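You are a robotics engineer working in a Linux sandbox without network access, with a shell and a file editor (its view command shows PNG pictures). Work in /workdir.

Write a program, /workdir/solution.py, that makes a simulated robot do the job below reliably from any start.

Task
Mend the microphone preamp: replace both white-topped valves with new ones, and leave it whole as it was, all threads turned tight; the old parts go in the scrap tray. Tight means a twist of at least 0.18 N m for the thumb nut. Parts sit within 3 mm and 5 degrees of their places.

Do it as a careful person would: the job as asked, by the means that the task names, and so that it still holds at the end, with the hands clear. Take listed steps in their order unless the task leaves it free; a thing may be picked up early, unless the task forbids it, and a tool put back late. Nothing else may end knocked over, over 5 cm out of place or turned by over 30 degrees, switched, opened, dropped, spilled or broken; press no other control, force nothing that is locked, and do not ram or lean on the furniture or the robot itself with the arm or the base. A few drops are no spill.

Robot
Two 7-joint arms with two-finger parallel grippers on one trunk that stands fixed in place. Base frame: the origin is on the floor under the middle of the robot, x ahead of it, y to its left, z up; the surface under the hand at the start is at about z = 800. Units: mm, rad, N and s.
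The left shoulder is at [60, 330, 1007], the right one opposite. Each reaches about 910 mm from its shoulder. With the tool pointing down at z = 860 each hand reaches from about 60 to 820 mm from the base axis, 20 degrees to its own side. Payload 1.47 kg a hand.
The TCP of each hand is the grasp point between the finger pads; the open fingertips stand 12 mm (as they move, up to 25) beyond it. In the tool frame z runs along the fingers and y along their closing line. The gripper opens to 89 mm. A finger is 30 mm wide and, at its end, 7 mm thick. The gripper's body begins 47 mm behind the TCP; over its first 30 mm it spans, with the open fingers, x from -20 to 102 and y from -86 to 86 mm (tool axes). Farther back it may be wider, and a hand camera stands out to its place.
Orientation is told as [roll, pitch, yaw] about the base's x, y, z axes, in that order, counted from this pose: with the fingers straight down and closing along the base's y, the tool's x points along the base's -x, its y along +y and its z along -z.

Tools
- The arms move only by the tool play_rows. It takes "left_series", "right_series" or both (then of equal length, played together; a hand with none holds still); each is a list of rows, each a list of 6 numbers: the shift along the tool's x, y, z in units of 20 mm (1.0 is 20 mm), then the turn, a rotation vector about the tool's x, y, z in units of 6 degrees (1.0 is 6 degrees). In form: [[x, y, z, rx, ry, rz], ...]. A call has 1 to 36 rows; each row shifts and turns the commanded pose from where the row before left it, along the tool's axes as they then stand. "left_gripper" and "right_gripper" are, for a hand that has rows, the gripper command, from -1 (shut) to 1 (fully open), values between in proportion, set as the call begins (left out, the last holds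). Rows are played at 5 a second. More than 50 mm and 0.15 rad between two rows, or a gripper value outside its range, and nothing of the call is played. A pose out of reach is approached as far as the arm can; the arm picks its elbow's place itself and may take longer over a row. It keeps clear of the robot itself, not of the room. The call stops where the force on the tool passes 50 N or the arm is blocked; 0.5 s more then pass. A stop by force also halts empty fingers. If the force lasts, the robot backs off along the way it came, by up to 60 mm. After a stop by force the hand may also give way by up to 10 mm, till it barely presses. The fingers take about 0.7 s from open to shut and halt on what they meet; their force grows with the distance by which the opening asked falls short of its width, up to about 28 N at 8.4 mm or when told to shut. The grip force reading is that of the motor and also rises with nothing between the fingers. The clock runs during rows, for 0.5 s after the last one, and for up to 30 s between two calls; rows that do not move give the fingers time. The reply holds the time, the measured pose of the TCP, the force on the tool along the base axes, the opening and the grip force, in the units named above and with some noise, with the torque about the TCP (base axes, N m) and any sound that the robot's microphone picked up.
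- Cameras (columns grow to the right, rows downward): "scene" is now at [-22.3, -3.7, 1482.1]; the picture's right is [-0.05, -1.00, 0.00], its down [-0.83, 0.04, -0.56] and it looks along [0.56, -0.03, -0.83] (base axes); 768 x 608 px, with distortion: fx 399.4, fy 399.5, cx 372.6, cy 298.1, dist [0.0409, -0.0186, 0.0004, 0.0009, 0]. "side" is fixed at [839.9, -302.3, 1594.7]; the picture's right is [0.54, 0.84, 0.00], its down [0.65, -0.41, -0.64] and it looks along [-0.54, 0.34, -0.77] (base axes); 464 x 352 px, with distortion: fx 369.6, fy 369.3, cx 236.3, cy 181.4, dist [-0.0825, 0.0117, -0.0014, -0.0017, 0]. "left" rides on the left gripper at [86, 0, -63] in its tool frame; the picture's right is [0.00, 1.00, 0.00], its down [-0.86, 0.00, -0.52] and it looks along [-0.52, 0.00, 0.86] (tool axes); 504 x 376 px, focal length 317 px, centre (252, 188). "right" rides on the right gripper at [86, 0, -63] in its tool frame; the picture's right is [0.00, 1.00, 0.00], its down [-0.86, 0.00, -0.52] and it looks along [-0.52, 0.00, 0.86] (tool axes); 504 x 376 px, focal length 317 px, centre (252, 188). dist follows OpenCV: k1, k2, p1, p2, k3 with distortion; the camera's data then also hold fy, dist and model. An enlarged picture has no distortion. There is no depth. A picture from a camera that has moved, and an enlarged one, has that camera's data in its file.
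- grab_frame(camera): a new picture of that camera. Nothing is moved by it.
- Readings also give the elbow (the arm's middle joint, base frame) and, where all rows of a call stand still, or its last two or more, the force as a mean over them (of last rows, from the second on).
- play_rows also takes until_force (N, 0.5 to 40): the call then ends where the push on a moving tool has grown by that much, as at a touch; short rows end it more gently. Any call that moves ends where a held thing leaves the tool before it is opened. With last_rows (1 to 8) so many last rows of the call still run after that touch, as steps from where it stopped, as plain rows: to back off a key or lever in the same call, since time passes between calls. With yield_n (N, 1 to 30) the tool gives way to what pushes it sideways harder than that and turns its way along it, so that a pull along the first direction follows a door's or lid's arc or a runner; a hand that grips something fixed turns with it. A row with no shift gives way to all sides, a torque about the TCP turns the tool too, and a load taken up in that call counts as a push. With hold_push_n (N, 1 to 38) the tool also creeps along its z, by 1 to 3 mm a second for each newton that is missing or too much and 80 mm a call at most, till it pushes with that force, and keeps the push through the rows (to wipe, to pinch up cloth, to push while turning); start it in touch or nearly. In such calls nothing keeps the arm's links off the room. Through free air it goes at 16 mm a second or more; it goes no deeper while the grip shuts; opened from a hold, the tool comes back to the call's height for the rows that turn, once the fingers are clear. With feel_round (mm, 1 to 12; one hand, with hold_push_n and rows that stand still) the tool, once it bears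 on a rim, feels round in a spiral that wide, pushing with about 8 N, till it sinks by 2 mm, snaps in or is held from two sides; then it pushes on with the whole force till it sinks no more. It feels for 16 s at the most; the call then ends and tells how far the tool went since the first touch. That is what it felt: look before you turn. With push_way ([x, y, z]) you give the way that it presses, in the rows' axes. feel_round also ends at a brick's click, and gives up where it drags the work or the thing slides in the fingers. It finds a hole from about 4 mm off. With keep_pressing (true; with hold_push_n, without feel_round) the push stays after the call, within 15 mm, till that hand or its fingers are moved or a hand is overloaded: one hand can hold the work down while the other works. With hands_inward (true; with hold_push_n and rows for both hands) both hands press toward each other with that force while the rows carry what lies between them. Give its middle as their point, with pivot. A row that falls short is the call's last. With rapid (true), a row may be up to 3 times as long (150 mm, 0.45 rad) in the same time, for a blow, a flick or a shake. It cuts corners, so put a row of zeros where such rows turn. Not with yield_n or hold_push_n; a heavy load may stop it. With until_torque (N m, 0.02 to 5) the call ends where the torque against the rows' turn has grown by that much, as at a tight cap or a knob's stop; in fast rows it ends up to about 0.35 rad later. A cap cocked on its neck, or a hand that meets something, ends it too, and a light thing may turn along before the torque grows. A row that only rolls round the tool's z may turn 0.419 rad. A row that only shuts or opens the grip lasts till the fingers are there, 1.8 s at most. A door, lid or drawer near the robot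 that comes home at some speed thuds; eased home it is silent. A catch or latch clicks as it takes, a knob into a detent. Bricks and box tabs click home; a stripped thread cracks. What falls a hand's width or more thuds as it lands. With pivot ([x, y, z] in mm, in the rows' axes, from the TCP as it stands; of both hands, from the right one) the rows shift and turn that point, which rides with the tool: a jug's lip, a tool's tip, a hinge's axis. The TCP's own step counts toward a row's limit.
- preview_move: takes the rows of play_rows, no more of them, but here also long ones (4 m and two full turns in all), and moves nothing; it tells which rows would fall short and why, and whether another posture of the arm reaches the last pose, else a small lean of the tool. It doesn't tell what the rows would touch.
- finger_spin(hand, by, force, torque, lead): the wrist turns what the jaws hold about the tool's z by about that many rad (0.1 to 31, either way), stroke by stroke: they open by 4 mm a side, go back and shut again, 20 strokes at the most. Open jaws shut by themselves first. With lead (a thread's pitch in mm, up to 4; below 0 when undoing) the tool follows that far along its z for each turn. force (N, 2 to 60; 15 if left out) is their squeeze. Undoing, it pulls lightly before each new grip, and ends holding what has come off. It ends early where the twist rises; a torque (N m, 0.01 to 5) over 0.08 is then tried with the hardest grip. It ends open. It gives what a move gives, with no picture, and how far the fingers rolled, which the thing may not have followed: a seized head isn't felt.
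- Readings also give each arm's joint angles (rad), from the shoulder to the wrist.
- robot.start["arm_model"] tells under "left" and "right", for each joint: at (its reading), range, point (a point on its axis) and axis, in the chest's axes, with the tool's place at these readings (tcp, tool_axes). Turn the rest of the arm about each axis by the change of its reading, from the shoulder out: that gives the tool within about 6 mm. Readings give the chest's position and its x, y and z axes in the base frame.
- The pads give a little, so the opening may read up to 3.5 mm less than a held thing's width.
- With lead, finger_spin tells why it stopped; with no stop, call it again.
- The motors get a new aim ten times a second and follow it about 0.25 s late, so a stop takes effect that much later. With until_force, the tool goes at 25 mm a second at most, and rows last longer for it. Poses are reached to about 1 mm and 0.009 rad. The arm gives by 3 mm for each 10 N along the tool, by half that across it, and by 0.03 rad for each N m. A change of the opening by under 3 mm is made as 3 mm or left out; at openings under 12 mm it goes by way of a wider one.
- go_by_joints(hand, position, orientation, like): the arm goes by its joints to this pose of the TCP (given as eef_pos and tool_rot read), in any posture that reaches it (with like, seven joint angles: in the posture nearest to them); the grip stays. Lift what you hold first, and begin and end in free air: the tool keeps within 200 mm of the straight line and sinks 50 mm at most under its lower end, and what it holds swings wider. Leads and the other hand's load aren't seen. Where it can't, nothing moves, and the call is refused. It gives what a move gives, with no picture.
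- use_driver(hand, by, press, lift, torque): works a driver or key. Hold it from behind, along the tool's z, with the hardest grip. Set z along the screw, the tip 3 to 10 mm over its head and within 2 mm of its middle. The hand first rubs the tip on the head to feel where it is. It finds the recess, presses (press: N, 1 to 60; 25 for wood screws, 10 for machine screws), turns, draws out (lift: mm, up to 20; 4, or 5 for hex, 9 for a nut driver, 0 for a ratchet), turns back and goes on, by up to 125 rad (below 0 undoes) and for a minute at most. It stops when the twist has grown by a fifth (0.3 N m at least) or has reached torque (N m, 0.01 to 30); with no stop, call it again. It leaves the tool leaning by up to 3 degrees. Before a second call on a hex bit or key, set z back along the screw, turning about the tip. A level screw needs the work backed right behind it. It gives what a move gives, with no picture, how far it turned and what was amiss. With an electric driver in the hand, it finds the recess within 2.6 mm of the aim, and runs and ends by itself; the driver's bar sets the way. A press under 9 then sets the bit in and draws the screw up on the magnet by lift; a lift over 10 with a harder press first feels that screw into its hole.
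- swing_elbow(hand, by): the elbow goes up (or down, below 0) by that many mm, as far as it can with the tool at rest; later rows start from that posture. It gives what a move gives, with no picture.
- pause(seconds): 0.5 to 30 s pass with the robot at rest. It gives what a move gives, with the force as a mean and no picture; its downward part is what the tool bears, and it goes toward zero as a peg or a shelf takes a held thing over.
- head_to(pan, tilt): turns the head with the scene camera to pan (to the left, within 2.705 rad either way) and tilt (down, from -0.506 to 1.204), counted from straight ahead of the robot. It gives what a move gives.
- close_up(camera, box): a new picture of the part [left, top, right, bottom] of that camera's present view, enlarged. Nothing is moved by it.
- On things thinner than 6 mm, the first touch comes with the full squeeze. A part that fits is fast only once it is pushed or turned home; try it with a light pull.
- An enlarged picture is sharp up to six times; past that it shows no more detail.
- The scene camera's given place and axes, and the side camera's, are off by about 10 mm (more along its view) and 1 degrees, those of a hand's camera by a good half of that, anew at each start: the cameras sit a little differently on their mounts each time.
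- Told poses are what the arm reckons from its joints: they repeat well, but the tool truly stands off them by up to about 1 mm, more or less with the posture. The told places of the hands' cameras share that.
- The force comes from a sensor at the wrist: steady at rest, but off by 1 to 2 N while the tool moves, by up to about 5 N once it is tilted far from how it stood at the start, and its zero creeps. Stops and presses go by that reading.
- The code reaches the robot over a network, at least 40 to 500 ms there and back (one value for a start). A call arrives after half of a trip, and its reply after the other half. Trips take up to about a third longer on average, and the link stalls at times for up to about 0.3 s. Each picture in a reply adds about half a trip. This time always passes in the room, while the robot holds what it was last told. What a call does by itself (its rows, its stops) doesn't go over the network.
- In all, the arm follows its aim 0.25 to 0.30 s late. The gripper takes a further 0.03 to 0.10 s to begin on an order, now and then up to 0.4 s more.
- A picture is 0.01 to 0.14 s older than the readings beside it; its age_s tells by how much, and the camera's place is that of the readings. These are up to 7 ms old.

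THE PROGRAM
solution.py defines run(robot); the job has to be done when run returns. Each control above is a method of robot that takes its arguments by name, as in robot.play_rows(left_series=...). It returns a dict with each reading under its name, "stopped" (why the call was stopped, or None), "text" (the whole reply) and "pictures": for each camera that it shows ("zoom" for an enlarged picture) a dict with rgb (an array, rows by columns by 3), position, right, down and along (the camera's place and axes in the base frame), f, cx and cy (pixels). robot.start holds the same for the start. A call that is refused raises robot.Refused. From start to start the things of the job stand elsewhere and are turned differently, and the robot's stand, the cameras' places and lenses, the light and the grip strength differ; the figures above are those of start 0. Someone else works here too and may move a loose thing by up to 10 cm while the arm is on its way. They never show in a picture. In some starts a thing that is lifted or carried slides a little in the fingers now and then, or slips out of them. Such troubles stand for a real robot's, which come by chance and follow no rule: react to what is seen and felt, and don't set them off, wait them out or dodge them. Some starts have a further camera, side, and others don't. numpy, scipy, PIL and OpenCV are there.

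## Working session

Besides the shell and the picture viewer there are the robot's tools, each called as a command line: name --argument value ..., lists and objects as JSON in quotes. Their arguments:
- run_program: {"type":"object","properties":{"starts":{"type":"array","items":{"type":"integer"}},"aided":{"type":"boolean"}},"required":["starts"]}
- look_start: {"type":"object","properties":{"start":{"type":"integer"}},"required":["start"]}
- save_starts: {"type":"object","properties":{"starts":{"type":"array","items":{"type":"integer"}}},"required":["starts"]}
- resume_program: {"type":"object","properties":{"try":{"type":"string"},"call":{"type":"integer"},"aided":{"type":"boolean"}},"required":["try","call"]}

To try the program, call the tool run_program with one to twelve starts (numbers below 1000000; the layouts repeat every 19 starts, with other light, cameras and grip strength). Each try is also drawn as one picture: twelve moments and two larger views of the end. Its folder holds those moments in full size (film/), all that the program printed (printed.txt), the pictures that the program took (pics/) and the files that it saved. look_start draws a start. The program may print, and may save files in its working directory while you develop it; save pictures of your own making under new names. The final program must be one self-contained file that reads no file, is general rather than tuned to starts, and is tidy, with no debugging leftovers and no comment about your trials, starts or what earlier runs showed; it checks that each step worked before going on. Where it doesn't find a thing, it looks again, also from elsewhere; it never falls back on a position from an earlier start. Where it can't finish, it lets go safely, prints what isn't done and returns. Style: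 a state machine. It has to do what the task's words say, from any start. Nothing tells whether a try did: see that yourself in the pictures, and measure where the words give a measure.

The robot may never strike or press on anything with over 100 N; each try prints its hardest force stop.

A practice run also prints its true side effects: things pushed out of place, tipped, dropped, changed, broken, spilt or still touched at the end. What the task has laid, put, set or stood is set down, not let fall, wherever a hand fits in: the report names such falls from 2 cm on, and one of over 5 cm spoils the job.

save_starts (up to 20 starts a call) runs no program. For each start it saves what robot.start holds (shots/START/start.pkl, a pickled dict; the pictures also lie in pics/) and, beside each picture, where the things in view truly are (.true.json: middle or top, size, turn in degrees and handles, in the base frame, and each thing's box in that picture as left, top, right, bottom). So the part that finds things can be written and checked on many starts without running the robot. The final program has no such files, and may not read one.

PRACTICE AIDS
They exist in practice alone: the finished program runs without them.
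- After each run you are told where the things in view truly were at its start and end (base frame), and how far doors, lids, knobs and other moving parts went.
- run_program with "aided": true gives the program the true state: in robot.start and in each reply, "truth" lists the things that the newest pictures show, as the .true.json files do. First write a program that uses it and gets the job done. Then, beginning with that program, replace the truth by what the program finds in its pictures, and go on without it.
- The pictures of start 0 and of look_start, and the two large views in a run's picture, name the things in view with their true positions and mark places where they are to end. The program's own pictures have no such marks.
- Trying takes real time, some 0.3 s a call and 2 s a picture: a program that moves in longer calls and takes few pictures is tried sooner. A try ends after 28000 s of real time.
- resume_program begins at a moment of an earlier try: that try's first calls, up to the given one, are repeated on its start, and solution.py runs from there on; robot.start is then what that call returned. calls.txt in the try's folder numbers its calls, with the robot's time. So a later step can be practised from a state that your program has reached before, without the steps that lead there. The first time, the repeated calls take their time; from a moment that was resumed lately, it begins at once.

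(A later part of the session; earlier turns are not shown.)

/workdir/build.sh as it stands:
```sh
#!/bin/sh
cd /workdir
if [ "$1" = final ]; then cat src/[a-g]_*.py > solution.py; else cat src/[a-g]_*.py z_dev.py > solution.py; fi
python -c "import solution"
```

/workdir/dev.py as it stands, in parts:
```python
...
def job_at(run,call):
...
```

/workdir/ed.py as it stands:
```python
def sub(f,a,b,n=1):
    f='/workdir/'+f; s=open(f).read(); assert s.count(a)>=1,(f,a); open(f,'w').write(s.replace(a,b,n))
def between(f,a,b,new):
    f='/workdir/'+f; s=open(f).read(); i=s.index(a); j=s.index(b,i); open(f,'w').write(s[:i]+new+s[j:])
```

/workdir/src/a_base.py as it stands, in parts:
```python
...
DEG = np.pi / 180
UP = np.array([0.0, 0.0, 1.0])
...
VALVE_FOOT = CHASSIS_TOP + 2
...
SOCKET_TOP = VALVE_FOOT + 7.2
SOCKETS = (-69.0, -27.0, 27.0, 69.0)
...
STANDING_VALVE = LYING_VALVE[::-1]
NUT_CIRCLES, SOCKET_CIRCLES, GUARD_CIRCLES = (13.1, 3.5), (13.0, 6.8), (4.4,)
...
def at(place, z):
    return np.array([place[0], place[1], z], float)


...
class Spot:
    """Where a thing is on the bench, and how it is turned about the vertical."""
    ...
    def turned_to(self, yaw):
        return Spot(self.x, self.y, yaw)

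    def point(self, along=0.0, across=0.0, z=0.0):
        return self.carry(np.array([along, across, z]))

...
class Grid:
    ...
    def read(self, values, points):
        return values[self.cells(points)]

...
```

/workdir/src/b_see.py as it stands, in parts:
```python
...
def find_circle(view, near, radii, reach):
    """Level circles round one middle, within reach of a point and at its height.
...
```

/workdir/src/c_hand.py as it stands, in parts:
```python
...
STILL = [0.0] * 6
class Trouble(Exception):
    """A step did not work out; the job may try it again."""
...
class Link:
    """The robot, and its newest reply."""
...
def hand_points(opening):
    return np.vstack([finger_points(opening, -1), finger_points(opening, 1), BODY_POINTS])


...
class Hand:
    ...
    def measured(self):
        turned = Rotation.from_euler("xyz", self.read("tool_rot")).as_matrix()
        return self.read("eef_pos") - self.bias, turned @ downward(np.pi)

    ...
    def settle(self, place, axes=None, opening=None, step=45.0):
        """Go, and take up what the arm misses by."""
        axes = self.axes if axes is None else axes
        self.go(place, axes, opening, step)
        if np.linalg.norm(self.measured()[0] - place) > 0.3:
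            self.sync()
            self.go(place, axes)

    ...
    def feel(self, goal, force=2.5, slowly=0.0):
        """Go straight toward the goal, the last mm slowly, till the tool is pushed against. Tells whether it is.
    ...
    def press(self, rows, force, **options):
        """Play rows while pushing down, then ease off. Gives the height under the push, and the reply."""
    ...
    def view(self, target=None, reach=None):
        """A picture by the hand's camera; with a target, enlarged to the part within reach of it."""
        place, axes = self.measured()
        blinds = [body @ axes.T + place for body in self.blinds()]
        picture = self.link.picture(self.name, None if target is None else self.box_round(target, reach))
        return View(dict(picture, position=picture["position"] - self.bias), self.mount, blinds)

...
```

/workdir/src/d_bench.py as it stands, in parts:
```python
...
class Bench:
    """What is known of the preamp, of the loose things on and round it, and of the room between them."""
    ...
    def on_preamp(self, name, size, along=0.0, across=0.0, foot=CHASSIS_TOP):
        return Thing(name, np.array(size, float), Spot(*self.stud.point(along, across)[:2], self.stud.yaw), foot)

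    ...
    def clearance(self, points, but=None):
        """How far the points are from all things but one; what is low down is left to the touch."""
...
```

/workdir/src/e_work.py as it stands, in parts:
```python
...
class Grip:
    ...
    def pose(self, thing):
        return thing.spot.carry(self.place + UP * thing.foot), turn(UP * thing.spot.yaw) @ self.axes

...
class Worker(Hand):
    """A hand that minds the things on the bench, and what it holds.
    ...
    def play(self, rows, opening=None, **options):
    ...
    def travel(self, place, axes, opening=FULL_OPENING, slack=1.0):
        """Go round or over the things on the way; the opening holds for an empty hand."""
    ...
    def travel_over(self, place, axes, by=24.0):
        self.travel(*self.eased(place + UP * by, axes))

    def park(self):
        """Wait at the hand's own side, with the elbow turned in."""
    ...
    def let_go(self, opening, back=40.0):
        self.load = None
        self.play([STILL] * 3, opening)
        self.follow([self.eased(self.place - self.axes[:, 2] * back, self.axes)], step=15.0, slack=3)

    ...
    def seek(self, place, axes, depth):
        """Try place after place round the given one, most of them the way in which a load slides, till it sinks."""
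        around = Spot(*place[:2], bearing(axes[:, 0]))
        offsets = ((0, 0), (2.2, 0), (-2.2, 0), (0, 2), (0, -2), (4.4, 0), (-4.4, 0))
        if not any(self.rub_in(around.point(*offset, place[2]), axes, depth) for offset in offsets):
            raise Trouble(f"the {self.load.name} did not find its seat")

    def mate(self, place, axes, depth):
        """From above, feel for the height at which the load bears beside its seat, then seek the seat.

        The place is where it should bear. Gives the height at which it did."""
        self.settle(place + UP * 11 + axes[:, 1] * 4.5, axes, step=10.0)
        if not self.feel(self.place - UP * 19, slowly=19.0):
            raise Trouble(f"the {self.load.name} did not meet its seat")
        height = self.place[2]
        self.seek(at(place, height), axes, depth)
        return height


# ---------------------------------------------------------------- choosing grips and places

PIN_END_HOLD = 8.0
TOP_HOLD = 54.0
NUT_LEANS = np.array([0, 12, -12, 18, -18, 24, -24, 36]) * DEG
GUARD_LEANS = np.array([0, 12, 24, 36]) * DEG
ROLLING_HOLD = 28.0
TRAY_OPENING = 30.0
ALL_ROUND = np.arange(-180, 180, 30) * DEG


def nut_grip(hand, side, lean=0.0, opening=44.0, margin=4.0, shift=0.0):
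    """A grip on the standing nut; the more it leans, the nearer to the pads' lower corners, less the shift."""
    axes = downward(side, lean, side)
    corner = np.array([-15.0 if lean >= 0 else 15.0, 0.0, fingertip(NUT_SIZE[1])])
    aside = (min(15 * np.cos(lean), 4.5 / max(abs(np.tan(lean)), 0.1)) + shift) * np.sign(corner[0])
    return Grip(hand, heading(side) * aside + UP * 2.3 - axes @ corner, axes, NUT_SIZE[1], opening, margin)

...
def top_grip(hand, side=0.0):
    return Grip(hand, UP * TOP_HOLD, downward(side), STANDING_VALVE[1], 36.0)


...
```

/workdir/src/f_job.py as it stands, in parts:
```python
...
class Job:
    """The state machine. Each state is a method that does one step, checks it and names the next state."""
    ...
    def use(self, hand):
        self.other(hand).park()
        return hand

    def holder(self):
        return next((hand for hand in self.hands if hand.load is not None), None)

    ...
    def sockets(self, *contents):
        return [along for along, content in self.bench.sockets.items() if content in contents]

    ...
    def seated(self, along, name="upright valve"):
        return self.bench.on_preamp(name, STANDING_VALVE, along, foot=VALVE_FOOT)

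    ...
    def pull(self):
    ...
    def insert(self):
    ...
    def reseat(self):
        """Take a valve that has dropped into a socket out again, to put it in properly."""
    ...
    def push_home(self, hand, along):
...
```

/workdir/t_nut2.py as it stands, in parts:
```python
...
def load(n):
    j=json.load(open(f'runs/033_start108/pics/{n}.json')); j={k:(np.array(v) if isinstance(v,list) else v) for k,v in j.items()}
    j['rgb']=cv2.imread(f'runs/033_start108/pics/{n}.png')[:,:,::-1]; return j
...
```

```bash
cd /workdir && sed -n '274,305p' runs/033_start105/calls.txt | tr '\n' ';'; cat > solution.py <<'EOF'
def run(robot):
    rep = robot.grab_frame(camera="left")
    for t in rep.get("truth", []):
        if "silver" in t["name"] or "preamp" in t["name"]:
            print(t)
EOF
```

```text
274 733.6 s close_up;275 737.2 s play_rows;276 739.4 s play_rows;277 741.7 s play_rows;278 743.9 s play_rows;279 745.1 s play_rows;280 746.3 s play_rows;281 749.0 s play_rows;282 750.8 s play_rows;283 752.7 s play_rows;284 755.5 s play_rows;285 757.7 s play_rows;286 759.7 s play_rows;287 761.8 s play_rows;288 763.8 s play_rows;289 765.8 s play_rows;290 767.1 s play_rows;291 769.6 s play_rows;292 771.6 s play_rows;293 773.6 s play_rows;294 775.4 s play_rows;295 777.0 s play_rows;296 778.2 s play_rows;297 781.7 s play_rows;298 783.7 s play_rows;299 785.3 s play_rows;300 787.3 s play_rows;301 790.0 s play_rows;302 792.8 s play_rows;303 794.9 s play_rows;304 796.9 s play_rows;305 802.4 s go_by_joints;
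```

resume_program --try "033_start105" --call 310 --aided true

```text
start 105: the program ran to its end; ended at 811 s after 1 calls; force stops 0; side effects: preamp valve2 is still touched; picture: runs/041_start105/film.png
truly, at the start (base frame, mm): microphone preamp middle [497.0, -117.0, 869.0], turned -177.0 degrees; valve guard middle [496.0, -93.0, 889.0], turned -177.0 degrees; silver-topped valve middle [305.0, -82.0, 811.0], turned 73.0 degrees; silver-topped valve middle [523.0, -92.0, 884.0], turned -177.0 degrees; silver-topped valve middle [458.0, 75.0, 811.0], turned 156.0 degrees; silver-topped valve middle [427.0, -96.0, 884.0], turned -177.0 degrees; thumb nut middle [496.0, -93.0, 934.0], turned -177.0 degrees; white-topped valve middle [565.0, -90.0, 884.0], turned -177.0 degrees; white-topped valve middle [469.0, -94.0, 884.0], turned -177.0 degrees; scrap tray top [355.0, 20.0, 803.0], turned 180.0 degrees; soldering iron middle [352.0, -352.0, 841.0], turned -90.0 degrees; circuit board middle [510.0, -270.0, 850.0], turned 180.0 degrees; soldering iron cord middle [297.0, -320.0, 809.0]; soldering iron rest middle [350.0, -350.0, 825.0], turned -90.0 degrees; circuit board holder middle [510.0, -270.0, 823.0], turned 180.0 degrees; scrap tray middle [355.0, 20.0, 815.0], turned 180.0 degrees
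truly, at the end (base frame, mm): microphone preamp middle [497.0, -117.0, 869.0], turned -177.0 degrees; valve guard middle [673.0, -49.0, 837.0], turned 135.0 degrees; silver-topped valve middle [469.0, -94.0, 884.0], turned 172.0 degrees; silver-topped valve middle [523.0, -92.0, 884.0], turned -177.0 degrees; silver-topped valve middle [565.0, -39.0, 928.0], turned 167.0 degrees; silver-topped valve middle [427.0, -96.0, 884.0], turned -177.0 degrees; thumb nut middle [688.0, 40.0, 807.0], turned 9.0 degrees; white-topped valve middle [329.0, 13.0, 814.0], turned 0.0 degrees; white-topped valve middle [378.0, 26.0, 814.0], turned -15.0 degrees; scrap tray top [355.0, 20.0, 803.0], turned -180.0 degrees; valve holder middle [500.0, 20.0, 808.0], turned 180.0 degrees; scrap tray middle [355.0, 20.0, 815.0], turned -180.0 degrees; circuit board middle [510.0, -270.0, 850.0], turned 180.0 degrees; lead tester test button middle [710.0, -240.0, 856.0], slid to -0.0 (shut 0.0, open 3.0); circuit board holder middle [510.0, -270.0, 823.0], turned 180.0 degrees; lead tester middle [710.0, -245.0, 826.0], turned 180.0 degrees
truly, parts that move: lead tester test button slides from 0 (shut) to 3 (open) mm: -0 at the start, -0 to -0 on the way, -0 at the end; tip temperature knob turns from 0 (shut) to 270 (open) degrees: 0 at the start, 0 to 0 on the way, 0 at the end; soldering station power switch turns from 0 (shut) to 48 (open) degrees: -0 at the start, -0 to -0 on the way, -0 at the end
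{'name': 'microphone preamp', 'centre': [497.0, -117.0, 869.0], 'size': [230.0, 141.0, 138.0], 'yaw': -177.0, 'tilt': 0, 'foot_top_z': [800.0, 938.0]}
{'name': 'silver-topped valve', 'centre': [469.0, -94.0, 884.0], 'size': [22.0, 22.0, 60.0], 'yaw': 172.0, 'tilt': 0, 'foot_top_z': [854.0, 914.0]}
{'name': 'silver-topped valve', 'centre': [523.0, -92.0, 884.0], 'size': [22.0, 22.0, 60.0], 'yaw': -177.0, 'tilt': 0, 'foot_top_z': [854.0, 914.0]}
{'name': 'silver-topped valve', 'centre': [565.0, -39.0, 928.0], 'size': [22.0, 22.0, 60.0], 'yaw': 167.0, 'tilt': 6, 'foot_top_z': [897.0, 959.0]}
{'name': 'silver-topped valve', 'centre': [427.0, -96.0, 884.0], 'size': [22.0, 22.0, 60.0], 'yaw': -177.0, 'tilt': 0, 'foot_top_z': [854.0, 914.0]}
```

```bash
cd /workdir && sed -n '308,336p' runs/033_start105/calls.txt | tr '\n' ';'; ls runs/033_start105/pics | tail -22; cat solution.py
```

```text
308 808.4 s play_rows;309 810.2 s play_rows;310 810.5 s close_up;311 812.9 s play_rows;312 814.3 s play_rows;313 815.5 s play_rows;314 820.5 s play_rows;315 822.2 s play_rows;316 823.5 s play_rows;317 824.7 s play_rows;318 826.0 s play_rows;319 828.4 s play_rows;320 830.1 s play_rows;321 833.6 s play_rows;322 836.0 s play_rows;323 838.8 s play_rows;324 841.2 s play_rows;325 842.9 s play_rows;326 844.8 s play_rows;327 847.2 s play_rows;328 848.7 s swing_elbow;329 850.5 s play_rows;330 852.3 s play_rows;331 853.5 s go_by_joints;332 855.6 s play_rows;333 857.7 s play_rows;334 859.6 s play_rows;335 859.9 s close_up;336 862.1 s play_rows;220_left.json
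220_left.png
223_zoom.json
223_zoom.png
264_zoom.json
264_zoom.png
284_zoom.json
284_zoom.png
311_zoom.json
311_zoom.png
349_zoom.json
349_zoom.png
375_zoom.json
375_zoom.png
384_zoom.json
384_zoom.png
385_zoom.json
385_zoom.png
416_zoom.json
416_zoom.png
419_zoom.json
419_zoom.png
def run(robot):
    rep = robot.grab_frame(camera="left")
    for t in rep.get("truth", []):
        if "silver" in t["name"] or "preamp" in t["name"]:
            print(t)
```

resume_program --try "033_start105" --call 335 --aided true

```text
start 105: the program ran to its end; ended at 861 s after 1 calls; force stops 0; side effects: none; picture: runs/042_start105/film.png
truly, at the start (base frame, mm): microphone preamp middle [497.0, -117.0, 869.0], turned -177.0 degrees; valve guard middle [496.0, -93.0, 889.0], turned -177.0 degrees; silver-topped valve middle [305.0, -82.0, 811.0], turned 73.0 degrees; silver-topped valve middle [523.0, -92.0, 884.0], turned -177.0 degrees; silver-topped valve middle [458.0, 75.0, 811.0], turned 156.0 degrees; silver-topped valve middle [427.0, -96.0, 884.0], turned -177.0 degrees; thumb nut middle [496.0, -93.0, 934.0], turned -177.0 degrees; white-topped valve middle [565.0, -90.0, 884.0], turned -177.0 degrees; white-topped valve middle [469.0, -94.0, 884.0], turned -177.0 degrees; scrap tray top [355.0, 20.0, 803.0], turned 180.0 degrees; soldering iron middle [352.0, -352.0, 841.0], turned -90.0 degrees; circuit board middle [510.0, -270.0, 850.0], turned 180.0 degrees; soldering iron cord middle [297.0, -320.0, 809.0]; soldering iron rest middle [350.0, -350.0, 825.0], turned -90.0 degrees; circuit board holder middle [510.0, -270.0, 823.0], turned 180.0 degrees; scrap tray middle [355.0, 20.0, 815.0], turned 180.0 degrees
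truly, at the end (base frame, mm): microphone preamp middle [497.0, -117.0, 869.0], turned -177.0 degrees; valve guard middle [673.0, -49.0, 837.0], turned 135.0 degrees; silver-topped valve middle [469.0, -94.0, 884.0], turned 172.0 degrees; silver-topped valve middle [523.0, -92.0, 884.0], turned -177.0 degrees; silver-topped valve middle [567.0, -89.0, 885.0], turned 168.0 degrees; silver-topped valve middle [427.0, -96.0, 884.0], turned -177.0 degrees; thumb nut middle [688.0, 40.0, 807.0], turned 9.0 degrees; white-topped valve middle [329.0, 13.0, 814.0], turned 0.0 degrees; white-topped valve middle [378.0, 26.0, 814.0], turned -15.0 degrees; scrap tray top [355.0, 20.0, 803.0], turned -180.0 degrees; valve holder middle [500.0, 20.0, 808.0], turned 180.0 degrees; scrap tray middle [355.0, 20.0, 815.0], turned -180.0 degrees; soldering iron middle [352.0, -352.0, 841.0], turned -90.0 degrees; circuit board middle [510.0, -270.0, 850.0], turned 180.0 degrees; soldering iron cord middle [297.0, -320.0, 809.0]; soldering iron rest middle [350.0, -350.0, 825.0], turned -90.0 degrees
truly, parts that move: lead tester test button slides from 0 (shut) to 3 (open) mm: -0 at the start, -0 to -0 on the way, -0 at the end; tip temperature knob turns from 0 (shut) to 270 (open) degrees: 0 at the start, 0 to 0 on the way, 0 at the end; soldering station power switch turns from 0 (shut) to 48 (open) degrees: -0 at the start, -0 to -0 on the way, -0 at the end
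{'name': 'microphone preamp', 'centre': [497.0, -117.0, 869.0], 'size': [230.0, 141.0, 138.0], 'yaw': -177.0, 'tilt': 0, 'foot_top_z': [800.0, 938.0]}
{'name': 'silver-topped valve', 'centre': [469.0, -94.0, 884.0], 'size': [22.0, 22.0, 60.0], 'yaw': 172.0, 'tilt': 0, 'foot_top_z': [854.0, 914.0]}
{'name': 'silver-topped valve', 'centre': [523.0, -92.0, 884.0], 'size': [22.0, 22.0, 60.0], 'yaw': -177.0, 'tilt': 0, 'foot_top_z': [854.0, 914.0]}
{'name': 'silver-topped valve', 'centre': [567.0, -89.0, 885.0], 'size': [22.0, 22.0, 60.0], 'yaw': 168.0, 'tilt': 5, 'foot_top_z': [854.0, 916.0]}
{'name': 'silver-topped valve', 'centre': [427.0, -96.0, 884.0], 'size': [22.0, 22.0, 60.0], 'yaw': -177.0, 'tilt': 0, 'foot_top_z': [854.0, 914.0]}
```

```bash
cd /workdir && ./build.sh final && cat >> solution.py <<'EOF'


def run(robot):
    job = Job(robot) if False else None
    import pickle
    start = dict(pickle.load(open('/workdir/shots/19/start.pkl', 'rb')))
    link = Link(robot); link.robot = type('R', (), dict(start=start, Refused=robot.Refused, __getattr__=lambda s, n: getattr(robot, n)))()
    bench = Bench(); bench.stud = Spot(496.2, -93.3, 3 * DEG)
    bench.sockets = dict.fromkeys(SOCKETS, "sound")
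    left, hand = Worker(link, "left", bench), Worker(link, "right", bench)
    left.park()
    valve = bench.on_preamp("upright valve", STANDING_VALVE, 69.0, foot=VALVE_FOOT)
    def truth(tag):
        rep = robot.grab_frame(camera='right')
        print(tag, [(t['centre'], t['tilt']) for t in rep['truth'] if 'silver' in t['name'] and abs(t['centre'][0]-565)<10],
              [(t['centre'], t['yaw']) for t in rep['truth'] if 'preamp' in t['name']], hand.measured()[0].round(1), hand.read('force'), hand.opening)
    home, axes = top_grip(hand).pose(valve)
    hand.travel(home + UP * 50, axes, 36.0)
    hand.settle(home, axes, step=10.0)
    truth('start')
    for side in (30, -30, 30, -30, 0):
        hand.settle(*top_grip(hand, side * DEG).pose(valve))
        hand.play([STILL] * 4, 0.0)
        truth(f'shut {side}')
        hand.play([STILL] * 3, 32.0)
        truth('open')
    hand.let_go(36.0, 45.0)
    truth('end')
EOF
```

```text
(no output)
```

resume_program --try "033_start105" --call 335 --aided true

```text
start 105: the program ran to its end; ended at 922 s after 46 calls; force stops 0; side effects: none; picture: runs/043_start105/film.png
truly, at the start (base frame, mm): microphone preamp middle [497.0, -117.0, 869.0], turned -177.0 degrees; valve guard middle [496.0, -93.0, 889.0], turned -177.0 degrees; silver-topped valve middle [305.0, -82.0, 811.0], turned 73.0 degrees; silver-topped valve middle [523.0, -92.0, 884.0], turned -177.0 degrees; silver-topped valve middle [458.0, 75.0, 811.0], turned 156.0 degrees; silver-topped valve middle [427.0, -96.0, 884.0], turned -177.0 degrees; thumb nut middle [496.0, -93.0, 934.0], turned -177.0 degrees; white-topped valve middle [565.0, -90.0, 884.0], turned -177.0 degrees; white-topped valve middle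 [469.0, -94.0, 884.0], turned -177.0 degrees; scrap tray top [355.0, 20.0, 803.0], turned 180.0 degrees; soldering iron middle [352.0, -352.0, 841.0], turned -90.0 degrees; circuit board middle [510.0, -270.0, 850.0], turned 180.0 degrees; soldering iron cord middle [297.0, -320.0, 809.0]; soldering iron rest middle [350.0, -350.0, 825.0], turned -90.0 degrees; circuit board holder middle [510.0, -270.0, 823.0], turned 180.0 degrees; scrap tray middle [355.0, 20.0, 815.0], turned 180.0 degrees
truly, at the end (base frame, mm): microphone preamp middle [497.0, -117.0, 869.0], turned -177.0 degrees; valve guard middle [673.0, -49.0, 837.0], turned 135.0 degrees; silver-topped valve middle [469.0, -94.0, 884.0], turned 172.0 degrees; silver-topped valve middle [523.0, -92.0, 884.0], turned -177.0 degrees; silver-topped valve middle [565.0, -90.0, 885.0], turned 168.0 degrees; silver-topped valve middle [427.0, -96.0, 884.0], turned -177.0 degrees; thumb nut middle [688.0, 40.0, 807.0], turned 9.0 degrees; white-topped valve middle [329.0, 13.0, 814.0], turned 0.0 degrees; white-topped valve middle [378.0, 26.0, 814.0], turned -15.0 degrees; scrap tray top [355.0, 20.0, 803.0], turned -180.0 degrees; valve holder middle [500.0, 20.0, 808.0], turned 180.0 degrees; circuit board middle [510.0, -270.0, 850.0], turned 180.0 degrees; lead tester test button middle [710.0, -240.0, 856.0], slid to -0.0 (shut 0.0, open 3.0); circuit board holder middle [510.0, -270.0, 823.0], turned 180.0 degrees; lead tester middle [710.0, -245.0, 826.0], turned 180.0 degrees; scrap tray middle [355.0, 20.0, 815.0], turned -180.0 degrees
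truly, parts that move: tip temperature knob turns from 0 (shut) to 270 (open) degrees: 0 at the start, 0 to 0 on the way, 0 at the end; soldering station power switch turns from 0 (shut) to 48 (open) degrees: -0 at the start, -0 to -0 on the way, -0 at the end; lead tester test button slides from 0 (shut) to 3 (open) mm: -0 at the start, -0 to -0 on the way, -0 at the end
start [([567.0, -89.0, 885.0], 5)] [([497.0, -117.0, 869.0], -177.0)] [565.2 -89.5 908.2] [ 0.3  0.5 -0.3] 36.1
shut 30 [([567.0, -89.0, 885.0], 5)] [([497.0, -117.0, 869.0], -177.0)] [564.9 -89.9 908.3] [ 0.2  0.5 -0.4] 21.2
open [([567.0, -89.0, 885.0], 5)] [([497.0, -117.0, 869.0], -177.0)] [565.1 -89.6 907.6] [ 0.4  0.5 -0.4] 32.0
shut -30 [([566.0, -91.0, 885.0], 4)] [([497.0, -117.0, 869.0], -177.0)] [564.4 -89.8 907.7] [ 0.3  0.6 -0.2] 20.7
open [([566.0, -91.0, 885.0], 4)] [([497.0, -117.0, 869.0], -177.0)] [564.4 -89.7 907.7] [ 0.3  0.5 -0.4] 32.0
shut 30 [([566.0, -90.0, 885.0], 2)] [([497.0, -117.0, 869.0], -177.0)] [565.6 -89.6 907.6] [-0.5  1.7 -0.3] 21.2
open [([566.0, -90.0, 885.0], 2)] [([497.0, -117.0, 869.0], -177.0)] [565.6 -89.6 907.6] [ 0.2  0.6 -0.4] 32.0
shut -30 [([565.0, -91.0, 885.0], 2)] [([497.0, -117.0, 869.0], -177.0)] [564.8 -89.9 908.3] [ 0.6  0.9 -0.1] 21.2
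open [([565.0, -91.0, 885.0], 2)] [([497.0, -117.0, 869.0], -177.0)] [564.9 -89.9 908.3] [ 0.4  0.6 -0.4] 32.0
shut 0 [([565.0, -90.0, 885.0], 2)] [([497.0, -117.0, 869.0], -177.0)] [564.8 -90.4 908.5] [ 0.3  0.6 -0.4] 21.2
open [([565.0, -90.0, 885.0], 2)] [([497.0, -117.0, 869.0], -177.0)] [564.8 -90.3 908.5] [ 0.5  0.5 -0.3] 32.0
end [([565.0, -90.0, 885.0], 2)] [([497.0, -117.0, 869.0], -177.0)] [564.8 -90.5 953.3] [ 0.6  0.4 -0.5] 36.1
```

```bash
cd /workdir && cp -r src old/src_043 && python - <<'EOF'
from ed import *
between('src/f_job.py', '    def insert(self):', '    def reseat(self):', '''    def insert(self):
        hand, along = self.use(self.holder()), self.sockets("empty")[0]
        valve = self.seated(along)
        home, axes = hand.grip.pose(valve)
        hand.travel_over(self.bench.stud.point(along, 50, home[2]), axes, 45.0)
        rim = at(home, SOCKET_TOP)
        ring, roundness = find_circle(hand.view(rim, 30), rim, SOCKET_CIRCLES, 6)
        if roundness > 0.5:
            valve.spot = ring.turned_to(valve.spot.yaw)
        place = valve.spot.point(z=SOCKET_TOP + TOP_HOLD)
        hand.travel_over(place, axes)
        hand.mate(place, axes, 0.8)
        hand.push_home()
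        self.bench.sockets[along] = "new"
        hand.straighten(valve)
        hand.let_go(36.0, 45.0)
        return self.decide

''')
EOF
cat ed.py; sed -n '/def insert/,$p' src/f_job.py
```

```text
def sub(f,a,b,n=1):
    f='/workdir/'+f; s=open(f).read(); assert s.count(a)>=1,(f,a); open(f,'w').write(s.replace(a,b,n))
def between(f,a,b,new):
    f='/workdir/'+f; s=open(f).read(); i=s.index(a); j=s.index(b,i); open(f,'w').write(s[:i]+new+s[j:])
    def insert(self):
        hand, along = self.use(self.holder()), self.sockets("empty")[0]
        valve = self.seated(along)
        home, axes = hand.grip.pose(valve)
        hand.travel_over(self.bench.stud.point(along, 50, home[2]), axes, 45.0)
        rim = at(home, SOCKET_TOP)
        ring, roundness = find_circle(hand.view(rim, 30), rim, SOCKET_CIRCLES, 6)
        if roundness > 0.5:
            valve.spot = ring.turned_to(valve.spot.yaw)
        place = valve.spot.point(z=SOCKET_TOP + TOP_HOLD)
        hand.travel_over(place, axes)
        hand.mate(place, axes, 0.8)
        hand.push_home()
        self.bench.sockets[along] = "new"
        hand.straighten(valve)
        hand.let_go(36.0, 45.0)
        return self.decide

    def reseat(self):
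        """Take a valve that has dropped into a socket out again, to put it in properly."""
        along = self.sockets("loose")[0]
        hand = self.use(self.hands_at(along)[0])
        hand.take(self.seated(along), top_grip(hand))
        hand.go(hand.place + UP * 22, step=1.5)
        hand.sits_true, self.bench.sockets[along] = False, "empty"
        return self.decide

    def push_home(self, hand, along):
        for force in (18, 36):
            _, reply = hand.press([STILL] * 10, force, yield_n=1)
            if "snap" in reply["text"]:
                break
        else:
            if not hand.feel(hand.place + UP * 4, slowly=4.0):
                raise Trouble("the valve does not go home")
            hand.press([STILL] * 10, 36, yield_n=1)
        self.bench.sockets[along] = "new"
        hand.let_go(36.0, 45.0)
        return self.decide


def run(robot):
    Job(robot).run()
```

```bash
cd /workdir && python - <<'EOF'
from ed import *
between('src/f_job.py', '    def push_home(self, hand, along):', 'def run(robot):', '')
s=open('src/f_job.py').read().replace('        return self.decide\n\ndef run(robot):','        return self.decide\n\n\ndef run(robot):'); open('src/f_job.py','w').write(s)
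sub('src/e_work.py', '''        self.seek(at(place, height), axes, depth)
        return height
''', '''        self.seek(at(place, height), axes, depth)
        return height

    def push_home(self):
        """Push a valve down till it is heard to snap in or, failing that, holds against a light pull."""
        for force in (18, 36):
            if "snap" in self.press([STILL] * 10, force, yield_n=1)[1]["text"]:
                return
        if not self.feel(self.place + UP * 4, slowly=4.0):
            raise Trouble("the valve does not go home")
        self.press([STILL] * 10, 36, yield_n=1)

    def straighten(self, valve):
        """Grip a seated valve from slants to either side by turns, which brings its top over its foot."""
        self.load = None
        for side in np.array([30, -30, 30, -30, 0]) * DEG:
            self.play([STILL] * 3, 32.0)
            self.settle(*top_grip(self, side).pose(valve), step=10.0)
            self.play([STILL] * 4, 0.0)
        self.press([STILL] * 10, 18)
''')
EOF
tail -12 src/f_job.py; ./build.sh; awk 'length>120' src/*.py; python - <<'EOF'
from dev import *
j=job_at('028_start91',295); b=j.bench
b.sockets=dict.fromkeys(SOCKETS,'sound')
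for a in SOCKETS:
    b.sockets[a]='empty'; v=j.seated(a)
    print(a,[round(b.clearance(hand_points(32.)@ax.T+p),1) for p,ax in (top_grip(j.right,s*DEG).pose(v) for s in (-30,-15,0,15,30))])
    b.sockets[a]='sound'
EOF
timeout 560 python plan.py | tail -22
```

```text
    def reseat(self):
        """Take a valve that has dropped into a socket out again, to put it in properly."""
        along = self.sockets("loose")[0]
        hand = self.use(self.hands_at(along)[0])
        hand.take(self.seated(along), top_grip(hand))
        hand.go(hand.place + UP * 22, step=1.5)
        hand.sits_true, self.bench.sockets[along] = False, "empty"
        return self.decide


def run(robot):
    Job(robot).run()
-69.0 [np.float64(2.9), np.float64(2.5), np.float64(4.5), np.float64(2.5), np.float64(2.9)]
-27.0 [np.float64(2.9), np.float64(2.5), np.float64(4.5), np.float64(2.5), np.float64(2.9)]
27.0 [np.float64(2.9), np.float64(2.5), np.float64(4.5), np.float64(2.5), np.float64(2.9)]
69.0 [np.float64(2.9), np.float64(2.5), np.float64(4.5), np.float64(2.5), np.float64(2.9)]
0 stud(387,-43)  nutl(560,-103,0) guardr(584,57,30) pulll38 pulll45 pick(486,116,17)l0Fo34 ho[470,44,956] pick(658,7,-14)l26o34 pick(672,25,-60)l10Fo34 ho[520,83,938] backlT nutl 8s
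1 stud(517,-94)  nutl(696,54,-90) guardr(728,-74,60) pulll45 pulll38 SLIDE('left', np.float64(30.0), array([ 0., 24.,  0.])) pick(568,-21,-19)l167Fo32 ho[500,-2,978] pick(671,-6,-91)l35o34 pick(656,-26,-180)l10Fo34 ho[600,-48,938] backrT nutl 24s
2 stud(536,-4)  nutl(360,-48,-60) guardl(688,64,-75) pulll38 pulll45 pick(329,39,168)l900Fo29 ho[600,124,945] pick(392,48,134)r134o32 pick(376,16,90)l10Fo34 ho[600,122,938] backlT nutl 17s
3 stud(489,-43) L nutl(688,-23,-30) guardl(680,57,0) pulll45 pulll30 pick(332,-33,83)l633Fo32 ho[589,3,942] pick(284,-90,52)l32Fo34 ho[589,6,939] backlT nutr 8s
4 stud(409,-35)  nutl(624,-15,-30) guardr(752,-71,0) pulll38 pulll45 pick(595,46,-133)l16Fo29 ho[470,53,956] pick(554,-58,-146)l6Fo34 ho[470,55,954] backrT nutl 2s
5 stud(374,61)  nutl(632,137,-60) guardl(664,65,15) pulll38 pulll45 pick(433,214,-38)l77Fo32 ho[520,151,894] pick(543,151,-111)l0Fo34 ho[520,148,896] backlT nutl 3s
6 stud(414,-144)  nutl(496,-52,-60) guardr(632,-44,0) pulll45 pulll38 pick(685,-159,-107)r275Fo32 ho[520,-114,939] pick(460,29,41)l0Fo34 ho[420,-56,956] backlT nutl 3s
7 stud(516,-94) L nutl(728,-18,-30) guardr(856,-122,0) pulll45 pulll38 pick(691,61,27)l0Fo34 ho[500,-6,956] pick(666,-92,-101)r57Fo32 ho[600,-61,936] backrT nutl 4s
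8 stud(445,-36)  nutl(640,16,-30) guardr(672,-64,0) pulll45 pulll38 pick(558,121,-23)l57Fo32 ho[445,51,956] pick(647,92,-51)l16Fo29 ho[445,51,956] backrT nutl 3s
9 stud(515,-43)  nutl(552,57,0) guardr(752,-71,15) pulll45 pulll30 pick(681,32,164)l7Fo34 ho[500,42,958] pick(743,13,-130)l201Fo34 ho[500,49,961] backrT nutl 2s
10 stud(495,-94)  nutl(688,30,-30) guardr(672,-50,-45) pulll45 pulll30 pick(456,75,158)r901Fo29 ho[595,-62,925] pick(304,-82,73)l0Fo34 ho[495,-6,956] backrT nutl 6s
11 stud(531,15) L nutl(752,51,0) guardr(760,-21,15) pulll45 pulll45 pick(700,175,116)l3Fo34 ho[500,101,958] pick(702,96,-99)l0Fo34 ho[500,103,956] backrT nutl 3s
12 stud(416,6)  nutl(592,-54,0) guardr(728,-22,0) pulll38 pulll45 pick(593,26,-91)l16Fo29 ho[470,94,956] pick(593,92,37)l109Fo34 ho[520,55,940] backrT nutl 8s
13 stud(516,-43)  nutl(672,1,-30) guardr(752,-63,15) pulll45 pulll30 pick(698,96,106)l0Fo34 ho[500,44,956] pick(621,135,141)l901Fo29 ho[600,5,945] backrT nutl 4s
14 stud(452,22)  nutl(688,122,-60) guardr(696,-14,0) pulll45 pulll38 pick(620,105,83)l0Fo34 ho[452,110,956] SLIDE('left', np.float64(0.0), array([17., 17.,  0.])) pick(483,100,132)r62o32 pick(616,58,90)l10Fo34 ho[552,69,938] backlT nutl 16s
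15 stud(412,-37)  nutl(568,-1,-30) guardl(712,15,-75) pulll38 pulll45 pick(573,-72,38)l219Fo32 ho[520,88,940] pick(582,75,-93)l116o29 pick(584,-73,-90)l0Fo34 ho[470,51,956] backlT nutl 12s
16 stud(564,-94)  nutl(592,6,0) guardr(800,-114,0) pulll45 pullr45 pick(726,88,-22)l0Fo34 ho[500,-7,956] pick(633,49,147)l164o29 pick(664,62,-180)l4Fo34 ho[500,-7,956] backrT nutl 5s
17 stud(400,13)  nutl(632,-23,-30) guardl(728,73,30) pulll38 pulll45 pick(614,145,128)l183Fo29 ho[470,104,956] pick(562,25,75)l16Fo29 ho[470,100,956] backlT nutl 3s
18 stud(525,-102)  nutl(368,-98,30) guardr(720,-50,75) pulll45 pullr45 pick(553,57,1)l16Fo29 ho[500,-14,956] SLIDE('left', np.float64(-15.0), array([-17.,  17.,   0.])) pick(654,-5,66)l274Fo32 ho[500,-13,958] backrT nutl 12s
```

run_program --starts '[122,123,124,125,126,127]' --aided true

```text
start 122: the program ran to its end; ended at 1017 s after 397 calls; force stops 0; side effects: none; picture: runs/044_start122/film.png
truly, at the start (base frame, mm): microphone preamp middle [445.0, -62.0, 869.0], turned 177.0 degrees; valve guard middle [446.0, -38.0, 889.0], turned 177.0 degrees; silver-topped valve middle [560.0, 118.0, 811.0], turned -23.0 degrees; silver-topped valve middle [648.0, 90.0, 811.0], turned -51.0 degrees; thumb nut middle [446.0, -38.0, 934.0], turned 177.0 degrees; scrap tray top [405.0, 70.0, 803.0], turned 180.0 degrees; soldering iron middle [402.0, -302.0, 841.0], turned -90.0 degrees; soldering iron cord middle [347.0, -270.0, 809.0]; scrap tray middle [405.0, 70.0, 815.0], turned 180.0 degrees; soldering iron rest middle [400.0, -300.0, 825.0], turned -90.0 degrees; circuit board middle [560.0, -220.0, 850.0], turned 180.0 degrees; valve holder middle [550.0, 70.0, 808.0], turned 180.0 degrees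; circuit board holder middle [560.0, -220.0, 823.0], turned 180.0 degrees; tip temperature knob middle [402.0, -451.0, 846.0], turned to 0.0 degrees (shut 0.0, open 270.0)
truly, at the end (base frame, mm): microphone preamp middle [445.0, -62.0, 869.0], turned 177.0 degrees; valve guard middle [446.0, -38.0, 889.0], turned 178.0 degrees; silver-topped valve middle [419.0, -36.0, 884.0], turned 166.0 degrees; silver-topped valve middle [515.0, -41.0, 884.0], turned 178.0 degrees; silver-topped valve middle [377.0, -35.0, 884.0], turned 177.0 degrees; thumb nut middle [446.0, -38.0, 934.0], turned -74.0 degrees; white-topped valve middle [417.0, 66.0, 813.0], turned -30.0 degrees; white-topped valve middle [379.0, 69.0, 814.0], turned -29.0 degrees; scrap tray top [405.0, 70.0, 803.0], turned -180.0 degrees; soldering iron middle [402.0, -302.0, 841.0], turned -90.0 degrees; soldering iron cord middle [347.0, -270.0, 809.0]; soldering iron rest middle [400.0, -300.0, 825.0], turned -90.0 degrees; tip temperature knob middle [402.0, -451.0, 846.0], turned to 0.0 degrees (shut 0.0, open 270.0); soldering station power switch middle [470.0, -449.0, 841.0], turned to -0.0 degrees (shut 0.0, open 48.0); soldering station middle [430.0, -530.0, 857.0], turned 180.0 degrees; circuit board middle [560.0, -220.0, 850.0], turned 180.0 degrees
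truly, parts that move: tip temperature knob turns from 0 (shut) to 270 (open) degrees: 0 at the start, 0 to 0 on the way, 0 at the end; lead tester test button slides from 0 (shut) to 3 (open) mm: -0 at the start, -0 to -0 on the way, -0 at the end; soldering station power switch turns from 0 (shut) to 48 (open) degrees: -0 at the start, -0 to -0 on the way, -0 at the end
The preamp is mended.

start 123: the program ran to its end; ended at 1151 s after 397 calls; force stops 0; side effects: none; picture: runs/044_start123/film.png
truly, at the start (base frame, mm): microphone preamp middle [515.0, -69.0, 869.0], turned 180.0 degrees; valve guard middle [515.0, -44.0, 889.0], turned 180.0 degrees; silver-topped valve middle [682.0, 31.0, 810.0], turned -105.0 degrees; silver-topped valve middle [744.0, 12.0, 811.0], turned -130.0 degrees; thumb nut middle [515.0, -44.0, 934.0], turned 180.0 degrees; scrap tray top [455.0, 70.0, 803.0], turned 180.0 degrees; soldering iron middle [452.0, -302.0, 841.0], turned -90.0 degrees; soldering iron cord middle [397.0, -270.0, 809.0]; soldering iron rest middle [450.0, -300.0, 825.0], turned -90.0 degrees; scrap tray middle [455.0, 70.0, 815.0], turned 180.0 degrees; circuit board middle [610.0, -220.0, 850.0], turned 180.0 degrees; circuit board holder middle [610.0, -220.0, 823.0], turned 180.0 degrees; tip temperature knob middle [452.0, -451.0, 846.0], turned to 0.0 degrees (shut 0.0, open 270.0); valve holder middle [633.0, 73.0, 808.0], turned -170.0 degrees; soldering station power switch middle [520.0, -449.0, 841.0], turned to -0.0 degrees (shut 0.0, open 48.0)
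truly, at the end (base frame, mm): microphone preamp middle [515.0, -68.0, 869.0], turned -180.0 degrees; valve guard middle [515.0, -44.0, 889.0], turned 179.0 degrees; silver-topped valve middle [584.0, -44.0, 884.0], turned 135.0 degrees; silver-topped valve middle [488.0, -44.0, 884.0], turned 162.0 degrees; silver-topped valve middle [446.0, -44.0, 884.0], turned -180.0 degrees; thumb nut middle [515.0, -44.0, 934.0], turned -9.0 degrees; white-topped valve middle [481.0, 66.0, 814.0], turned 177.0 degrees; white-topped valve middle [430.0, 65.0, 814.0], turned 166.0 degrees; scrap tray top [455.0, 71.0, 803.0], turned -180.0 degrees; soldering iron cord middle [397.0, -270.0, 809.0]; soldering iron middle [452.0, -302.0, 841.0], turned -90.0 degrees; soldering iron rest middle [450.0, -300.0, 825.0], turned -90.0 degrees; tip temperature knob middle [452.0, -451.0, 846.0], turned to 0.0 degrees (shut 0.0, open 270.0); soldering station power switch middle [520.0, -449.0, 841.0], turned to -0.0 degrees (shut 0.0, open 48.0); soldering station middle [480.0, -530.0, 857.0], turned 180.0 degrees
truly, parts that move: tip temperature knob turns from 0 (shut) to 270 (open) degrees: 0 at the start, 0 to 0 on the way, 0 at the end; soldering station power switch turns from 0 (shut) to 48 (open) degrees: -0 at the start, -0 to -0 on the way, -0 at the end; lead tester test button slides from 0 (shut) to 3 (open) mm: -0 at the start, -0 to -0 on the way, -0 at the end
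The preamp is mended.

start 124: the program ran to its end; ended at 1147 s after 426 calls; force stops 0; side effects: none; picture: runs/044_start124/film.png
truly, at the start (base frame, mm): microphone preamp middle [497.0, -117.0, 869.0], turned -177.0 degrees; valve guard middle [496.0, -93.0, 889.0], turned -177.0 degrees; silver-topped valve middle [305.0, -82.0, 811.0], turned 73.0 degrees; silver-topped valve middle [523.0, -92.0, 884.0], turned -177.0 degrees; silver-topped valve middle [458.0, 75.0, 811.0], turned 156.0 degrees; silver-topped valve middle [427.0, -96.0, 884.0], turned -177.0 degrees; thumb nut middle [496.0, -93.0, 934.0], turned -177.0 degrees; white-topped valve middle [469.0, -94.0, 884.0], turned -177.0 degrees; scrap tray top [355.0, 20.0, 803.0], turned 180.0 degrees; soldering iron middle [352.0, -352.0, 841.0], turned -90.0 degrees; scrap tray middle [355.0, 20.0, 815.0], turned 180.0 degrees; soldering iron cord middle [297.0, -320.0, 809.0]; valve holder middle [500.0, 20.0, 808.0], turned 180.0 degrees; circuit board middle [510.0, -270.0, 850.0], turned 180.0 degrees; soldering iron rest middle [350.0, -350.0, 825.0], turned -90.0 degrees; circuit board holder middle [510.0, -270.0, 823.0], turned 180.0 degrees
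truly, at the end (base frame, mm): microphone preamp middle [497.0, -117.0, 869.0], turned -177.0 degrees; valve guard middle [496.0, -92.0, 889.0], turned -177.0 degrees; silver-topped valve middle [469.0, -94.0, 884.0], turned -177.0 degrees; silver-topped valve middle [565.0, -89.0, 884.0], turned 167.0 degrees; thumb nut middle [496.0, -93.0, 934.0], turned -44.0 degrees; white-topped valve middle [334.0, 27.0, 814.0], turned -179.0 degrees; white-topped valve middle [380.0, 26.0, 814.0], turned -15.0 degrees; scrap tray top [355.0, 20.0, 803.0], turned 180.0 degrees; soldering iron middle [352.0, -352.0, 841.0], turned -90.0 degrees; soldering iron cord middle [297.0, -320.0, 809.0]; soldering iron rest middle [350.0, -350.0, 825.0], turned -90.0 degrees; tip temperature knob middle [352.0, -501.0, 846.0], turned to 0.0 degrees (shut 0.0, open 270.0); soldering station power switch middle [420.0, -499.0, 841.0], turned to -0.0 degrees (shut 0.0, open 48.0); soldering station middle [380.0, -580.0, 857.0], turned 180.0 degrees; circuit board middle [510.0, -270.0, 850.0], turned 180.0 degrees; circuit board holder middle [510.0, -270.0, 823.0], turned 180.0 degrees
truly, parts that move: tip temperature knob turns from 0 (shut) to 270 (open) degrees: 0 at the start, 0 to 0 on the way, 0 at the end; lead tester test button slides from 0 (shut) to 3 (open) mm: -0 at the start, -0 to -0 on the way, -0 at the end; soldering station power switch turns from 0 (shut) to 48 (open) degrees: -0 at the start, -0 to -0 on the way, -0 at the end
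The preamp is mended.

start 125: the program ran to its end; ended at 1174 s after 452 calls; force stops 0; side effects: none; picture: runs/044_start125/film.png
truly, at the start (base frame, mm): microphone preamp middle [532.0, -10.0, 869.0], turned 180.0 degrees; valve guard middle [532.0, 14.0, 889.0], turned 180.0 degrees; silver-topped valve middle [701.0, 174.0, 811.0], turned 117.0 degrees; silver-topped valve middle [703.0, 95.0, 811.0], turned -99.0 degrees; thumb nut middle [532.0, 14.0, 934.0], turned 180.0 degrees; scrap tray top [451.0, 131.0, 803.0], turned -14.0 degrees; soldering iron middle [452.0, -252.0, 841.0], turned -90.0 degrees; scrap tray middle [451.0, 131.0, 815.0], turned -14.0 degrees; soldering iron cord middle [397.0, -220.0, 809.0]; soldering iron rest middle [450.0, -250.0, 825.0], turned -90.0 degrees; circuit board middle [610.0, -170.0, 850.0], turned -180.0 degrees
truly, at the end (base frame, mm): microphone preamp middle [532.0, -10.0, 869.0], turned 180.0 degrees; valve guard middle [532.0, 14.0, 889.0], turned 180.0 degrees; silver-topped valve middle [601.0, 14.0, 884.0], turned 179.0 degrees; silver-topped valve middle [505.0, 15.0, 884.0], turned -179.0 degrees; thumb nut middle [532.0, 14.0, 934.0], turned -95.0 degrees; white-topped valve middle [475.0, 120.0, 814.0], turned -179.0 degrees; white-topped valve middle [427.0, 133.0, 814.0], turned 150.0 degrees; scrap tray top [451.0, 131.0, 803.0], turned -14.0 degrees; soldering iron cord middle [397.0, -220.0, 809.0]; soldering iron middle [452.0, -252.0, 841.0], turned -90.0 degrees; soldering iron rest middle [450.0, -250.0, 825.0], turned -90.0 degrees; tip temperature knob middle [452.0, -401.0, 846.0], turned to 0.0 degrees (shut 0.0, open 270.0); soldering station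 power switch middle [520.0, -399.0, 841.0], turned to -0.0 degrees (shut 0.0, open 48.0); soldering station middle [480.0, -480.0, 857.0], turned -180.0 degrees; scrap tray middle [451.0, 131.0, 815.0], turned -14.0 degrees
truly, parts that move: lead tester test button slides from 0 (shut) to 3 (open) mm: -0 at the start, -0 to -0 on the way, -0 at the end; tip temperature knob turns from 0 (shut) to 270 (open) degrees: 0 at the start, 0 to 0 on the way, 0 at the end; soldering station power switch turns from 0 (shut) to 48 (open) degrees: -0 at the start, -0 to -0 on the way, -0 at the end
stow_nut: the nut slipped from the fingers
fetch_nut: the nut slipped from the fingers
The preamp is mended.

start 126: the program ran to its end; ended at 1184 s after 403 calls; force stops 0; side effects: none; picture: runs/044_start126/film.png
truly, at the start (base frame, mm): microphone preamp middle [415.0, -19.0, 869.0], turned 180.0 degrees; valve guard middle [415.0, 6.0, 889.0], turned 180.0 degrees; silver-topped valve middle [592.0, 26.0, 811.0], turned -91.0 degrees; silver-topped valve middle [590.0, 93.0, 811.0], turned 32.0 degrees; thumb nut middle [415.0, 6.0, 934.0], turned 180.0 degrees; scrap tray top [355.0, 120.0, 803.0], turned 180.0 degrees; soldering iron middle [352.0, -252.0, 841.0], turned -90.0 degrees; circuit board middle [510.0, -170.0, 850.0], turned 180.0 degrees; scrap tray middle [355.0, 120.0, 815.0], turned 180.0 degrees; circuit board holder middle [510.0, -170.0, 823.0], turned 180.0 degrees; soldering iron cord middle [297.0, -220.0, 809.0]; soldering iron rest middle [350.0, -250.0, 825.0], turned -90.0 degrees; valve holder middle [500.0, 120.0, 808.0], turned 180.0 degrees; solder wire reel middle [540.0, -268.0, 831.0], turned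 -90.0 degrees; solder reel stand middle [565.0, -268.0, 833.0], turned -90.0 degrees; tip temperature knob middle [352.0, -401.0, 846.0], turned to 0.0 degrees (shut 0.0, open 270.0)
truly, at the end (base frame, mm): microphone preamp middle [415.0, -18.0, 869.0], turned 180.0 degrees; valve guard middle [415.0, 7.0, 889.0], turned -180.0 degrees; silver-topped valve middle [388.0, 6.0, 884.0], turned 179.0 degrees; silver-topped valve middle [484.0, 6.0, 884.0], turned 170.0 degrees; silver-topped valve middle [346.0, 6.0, 884.0], turned 180.0 degrees; thumb nut middle [415.0, 6.0, 934.0], turned -90.0 degrees; white-topped valve middle [329.0, 119.0, 814.0], turned 134.0 degrees; white-topped valve middle [377.0, 120.0, 814.0], turned 149.0 degrees; scrap tray top [355.0, 120.0, 803.0], turned -180.0 degrees; soldering iron middle [352.0, -252.0, 841.0], turned -90.0 degrees; soldering iron cord middle [297.0, -220.0, 809.0]; soldering iron rest middle [350.0, -250.0, 825.0], turned -90.0 degrees; tip temperature knob middle [352.0, -401.0, 846.0], turned to 0.0 degrees (shut 0.0, open 270.0); soldering station power switch middle [420.0, -399.0, 841.0], turned to -0.0 degrees (shut 0.0, open 48.0); soldering station middle [380.0, -480.0, 857.0], turned 180.0 degrees; circuit board middle [510.0, -170.0, 850.0], turned 180.0 degrees
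truly, parts that move: tip temperature knob turns from 0 (shut) to 270 (open) degrees: 0 at the start, 0 to 0 on the way, 0 at the end; lead tester test button slides from 0 (shut) to 3 (open) mm: -0 at the start, -0 to -0 on the way, -0 at the end; soldering station power switch turns from 0 (shut) to 48 (open) degrees: -0 at the start, -0 to -0 on the way, -0 at the end
The preamp is mended.

start 127: the program ran to its end; ended at 1059 s after 410 calls; force stops 0; side effects: none; picture: runs/044_start127/film.png
truly, at the start (base frame, mm): microphone preamp middle [515.0, -69.0, 869.0], turned 180.0 degrees; valve guard middle [515.0, -44.0, 889.0], turned 180.0 degrees; silver-topped valve middle [698.0, 93.0, 811.0], turned 106.0 degrees; silver-topped valve middle [620.0, 132.0, 811.0], turned 141.0 degrees; thumb nut middle [515.0, -44.0, 934.0], turned 180.0 degrees; scrap tray top [455.0, 70.0, 803.0], turned 180.0 degrees; soldering iron middle [452.0, -302.0, 841.0], turned -90.0 degrees; soldering iron cord middle [397.0, -270.0, 809.0]; soldering iron rest middle [450.0, -300.0, 825.0], turned -90.0 degrees; circuit board middle [610.0, -220.0, 850.0], turned 180.0 degrees; scrap tray middle [455.0, 70.0, 815.0], turned 180.0 degrees; circuit board holder middle [610.0, -220.0, 823.0], turned 180.0 degrees; tip temperature knob middle [452.0, -451.0, 846.0], turned to 0.0 degrees (shut 0.0, open 270.0)
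truly, at the end (base frame, mm): microphone preamp middle [515.0, -69.0, 869.0], turned 180.0 degrees; valve guard middle [515.0, -44.0, 889.0], turned -180.0 degrees; silver-topped valve middle [584.0, -44.0, 884.0], turned -180.0 degrees; silver-topped valve middle [488.0, -44.0, 884.0], turned 161.0 degrees; silver-topped valve middle [446.0, -44.0, 884.0], turned 180.0 degrees; thumb nut middle [515.0, -44.0, 934.0], turned -99.0 degrees; white-topped valve middle [478.0, 77.0, 814.0], turned 1.0 degrees; white-topped valve middle [429.0, 65.0, 814.0], turned -15.0 degrees; scrap tray top [455.0, 70.0, 803.0], turned -180.0 degrees; soldering iron cord middle [397.0, -270.0, 809.0]; soldering iron middle [452.0, -302.0, 841.0], turned -90.0 degrees; soldering iron rest middle [450.0, -300.0, 825.0], turned -90.0 degrees; tip temperature knob middle [452.0, -451.0, 846.0], turned to 0.0 degrees (shut 0.0, open 270.0); soldering station power switch middle [520.0, -449.0, 841.0], turned to -0.0 degrees (shut 0.0, open 48.0); soldering station middle [480.0, -530.0, 857.0], turned 180.0 degrees
truly, parts that move: tip temperature knob turns from 0 (shut) to 270 (open) degrees: 0 at the start, 0 to 0 on the way, 0 at the end; lead tester test button slides from 0 (shut) to 3 (open) mm: -0 at the start, -0 to -0 on the way, -0 at the end; soldering station power switch turns from 0 (shut) to 48 (open) degrees: -0 at the start, -0 to -0 on the way, -0 at the end
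The preamp is mended.
```

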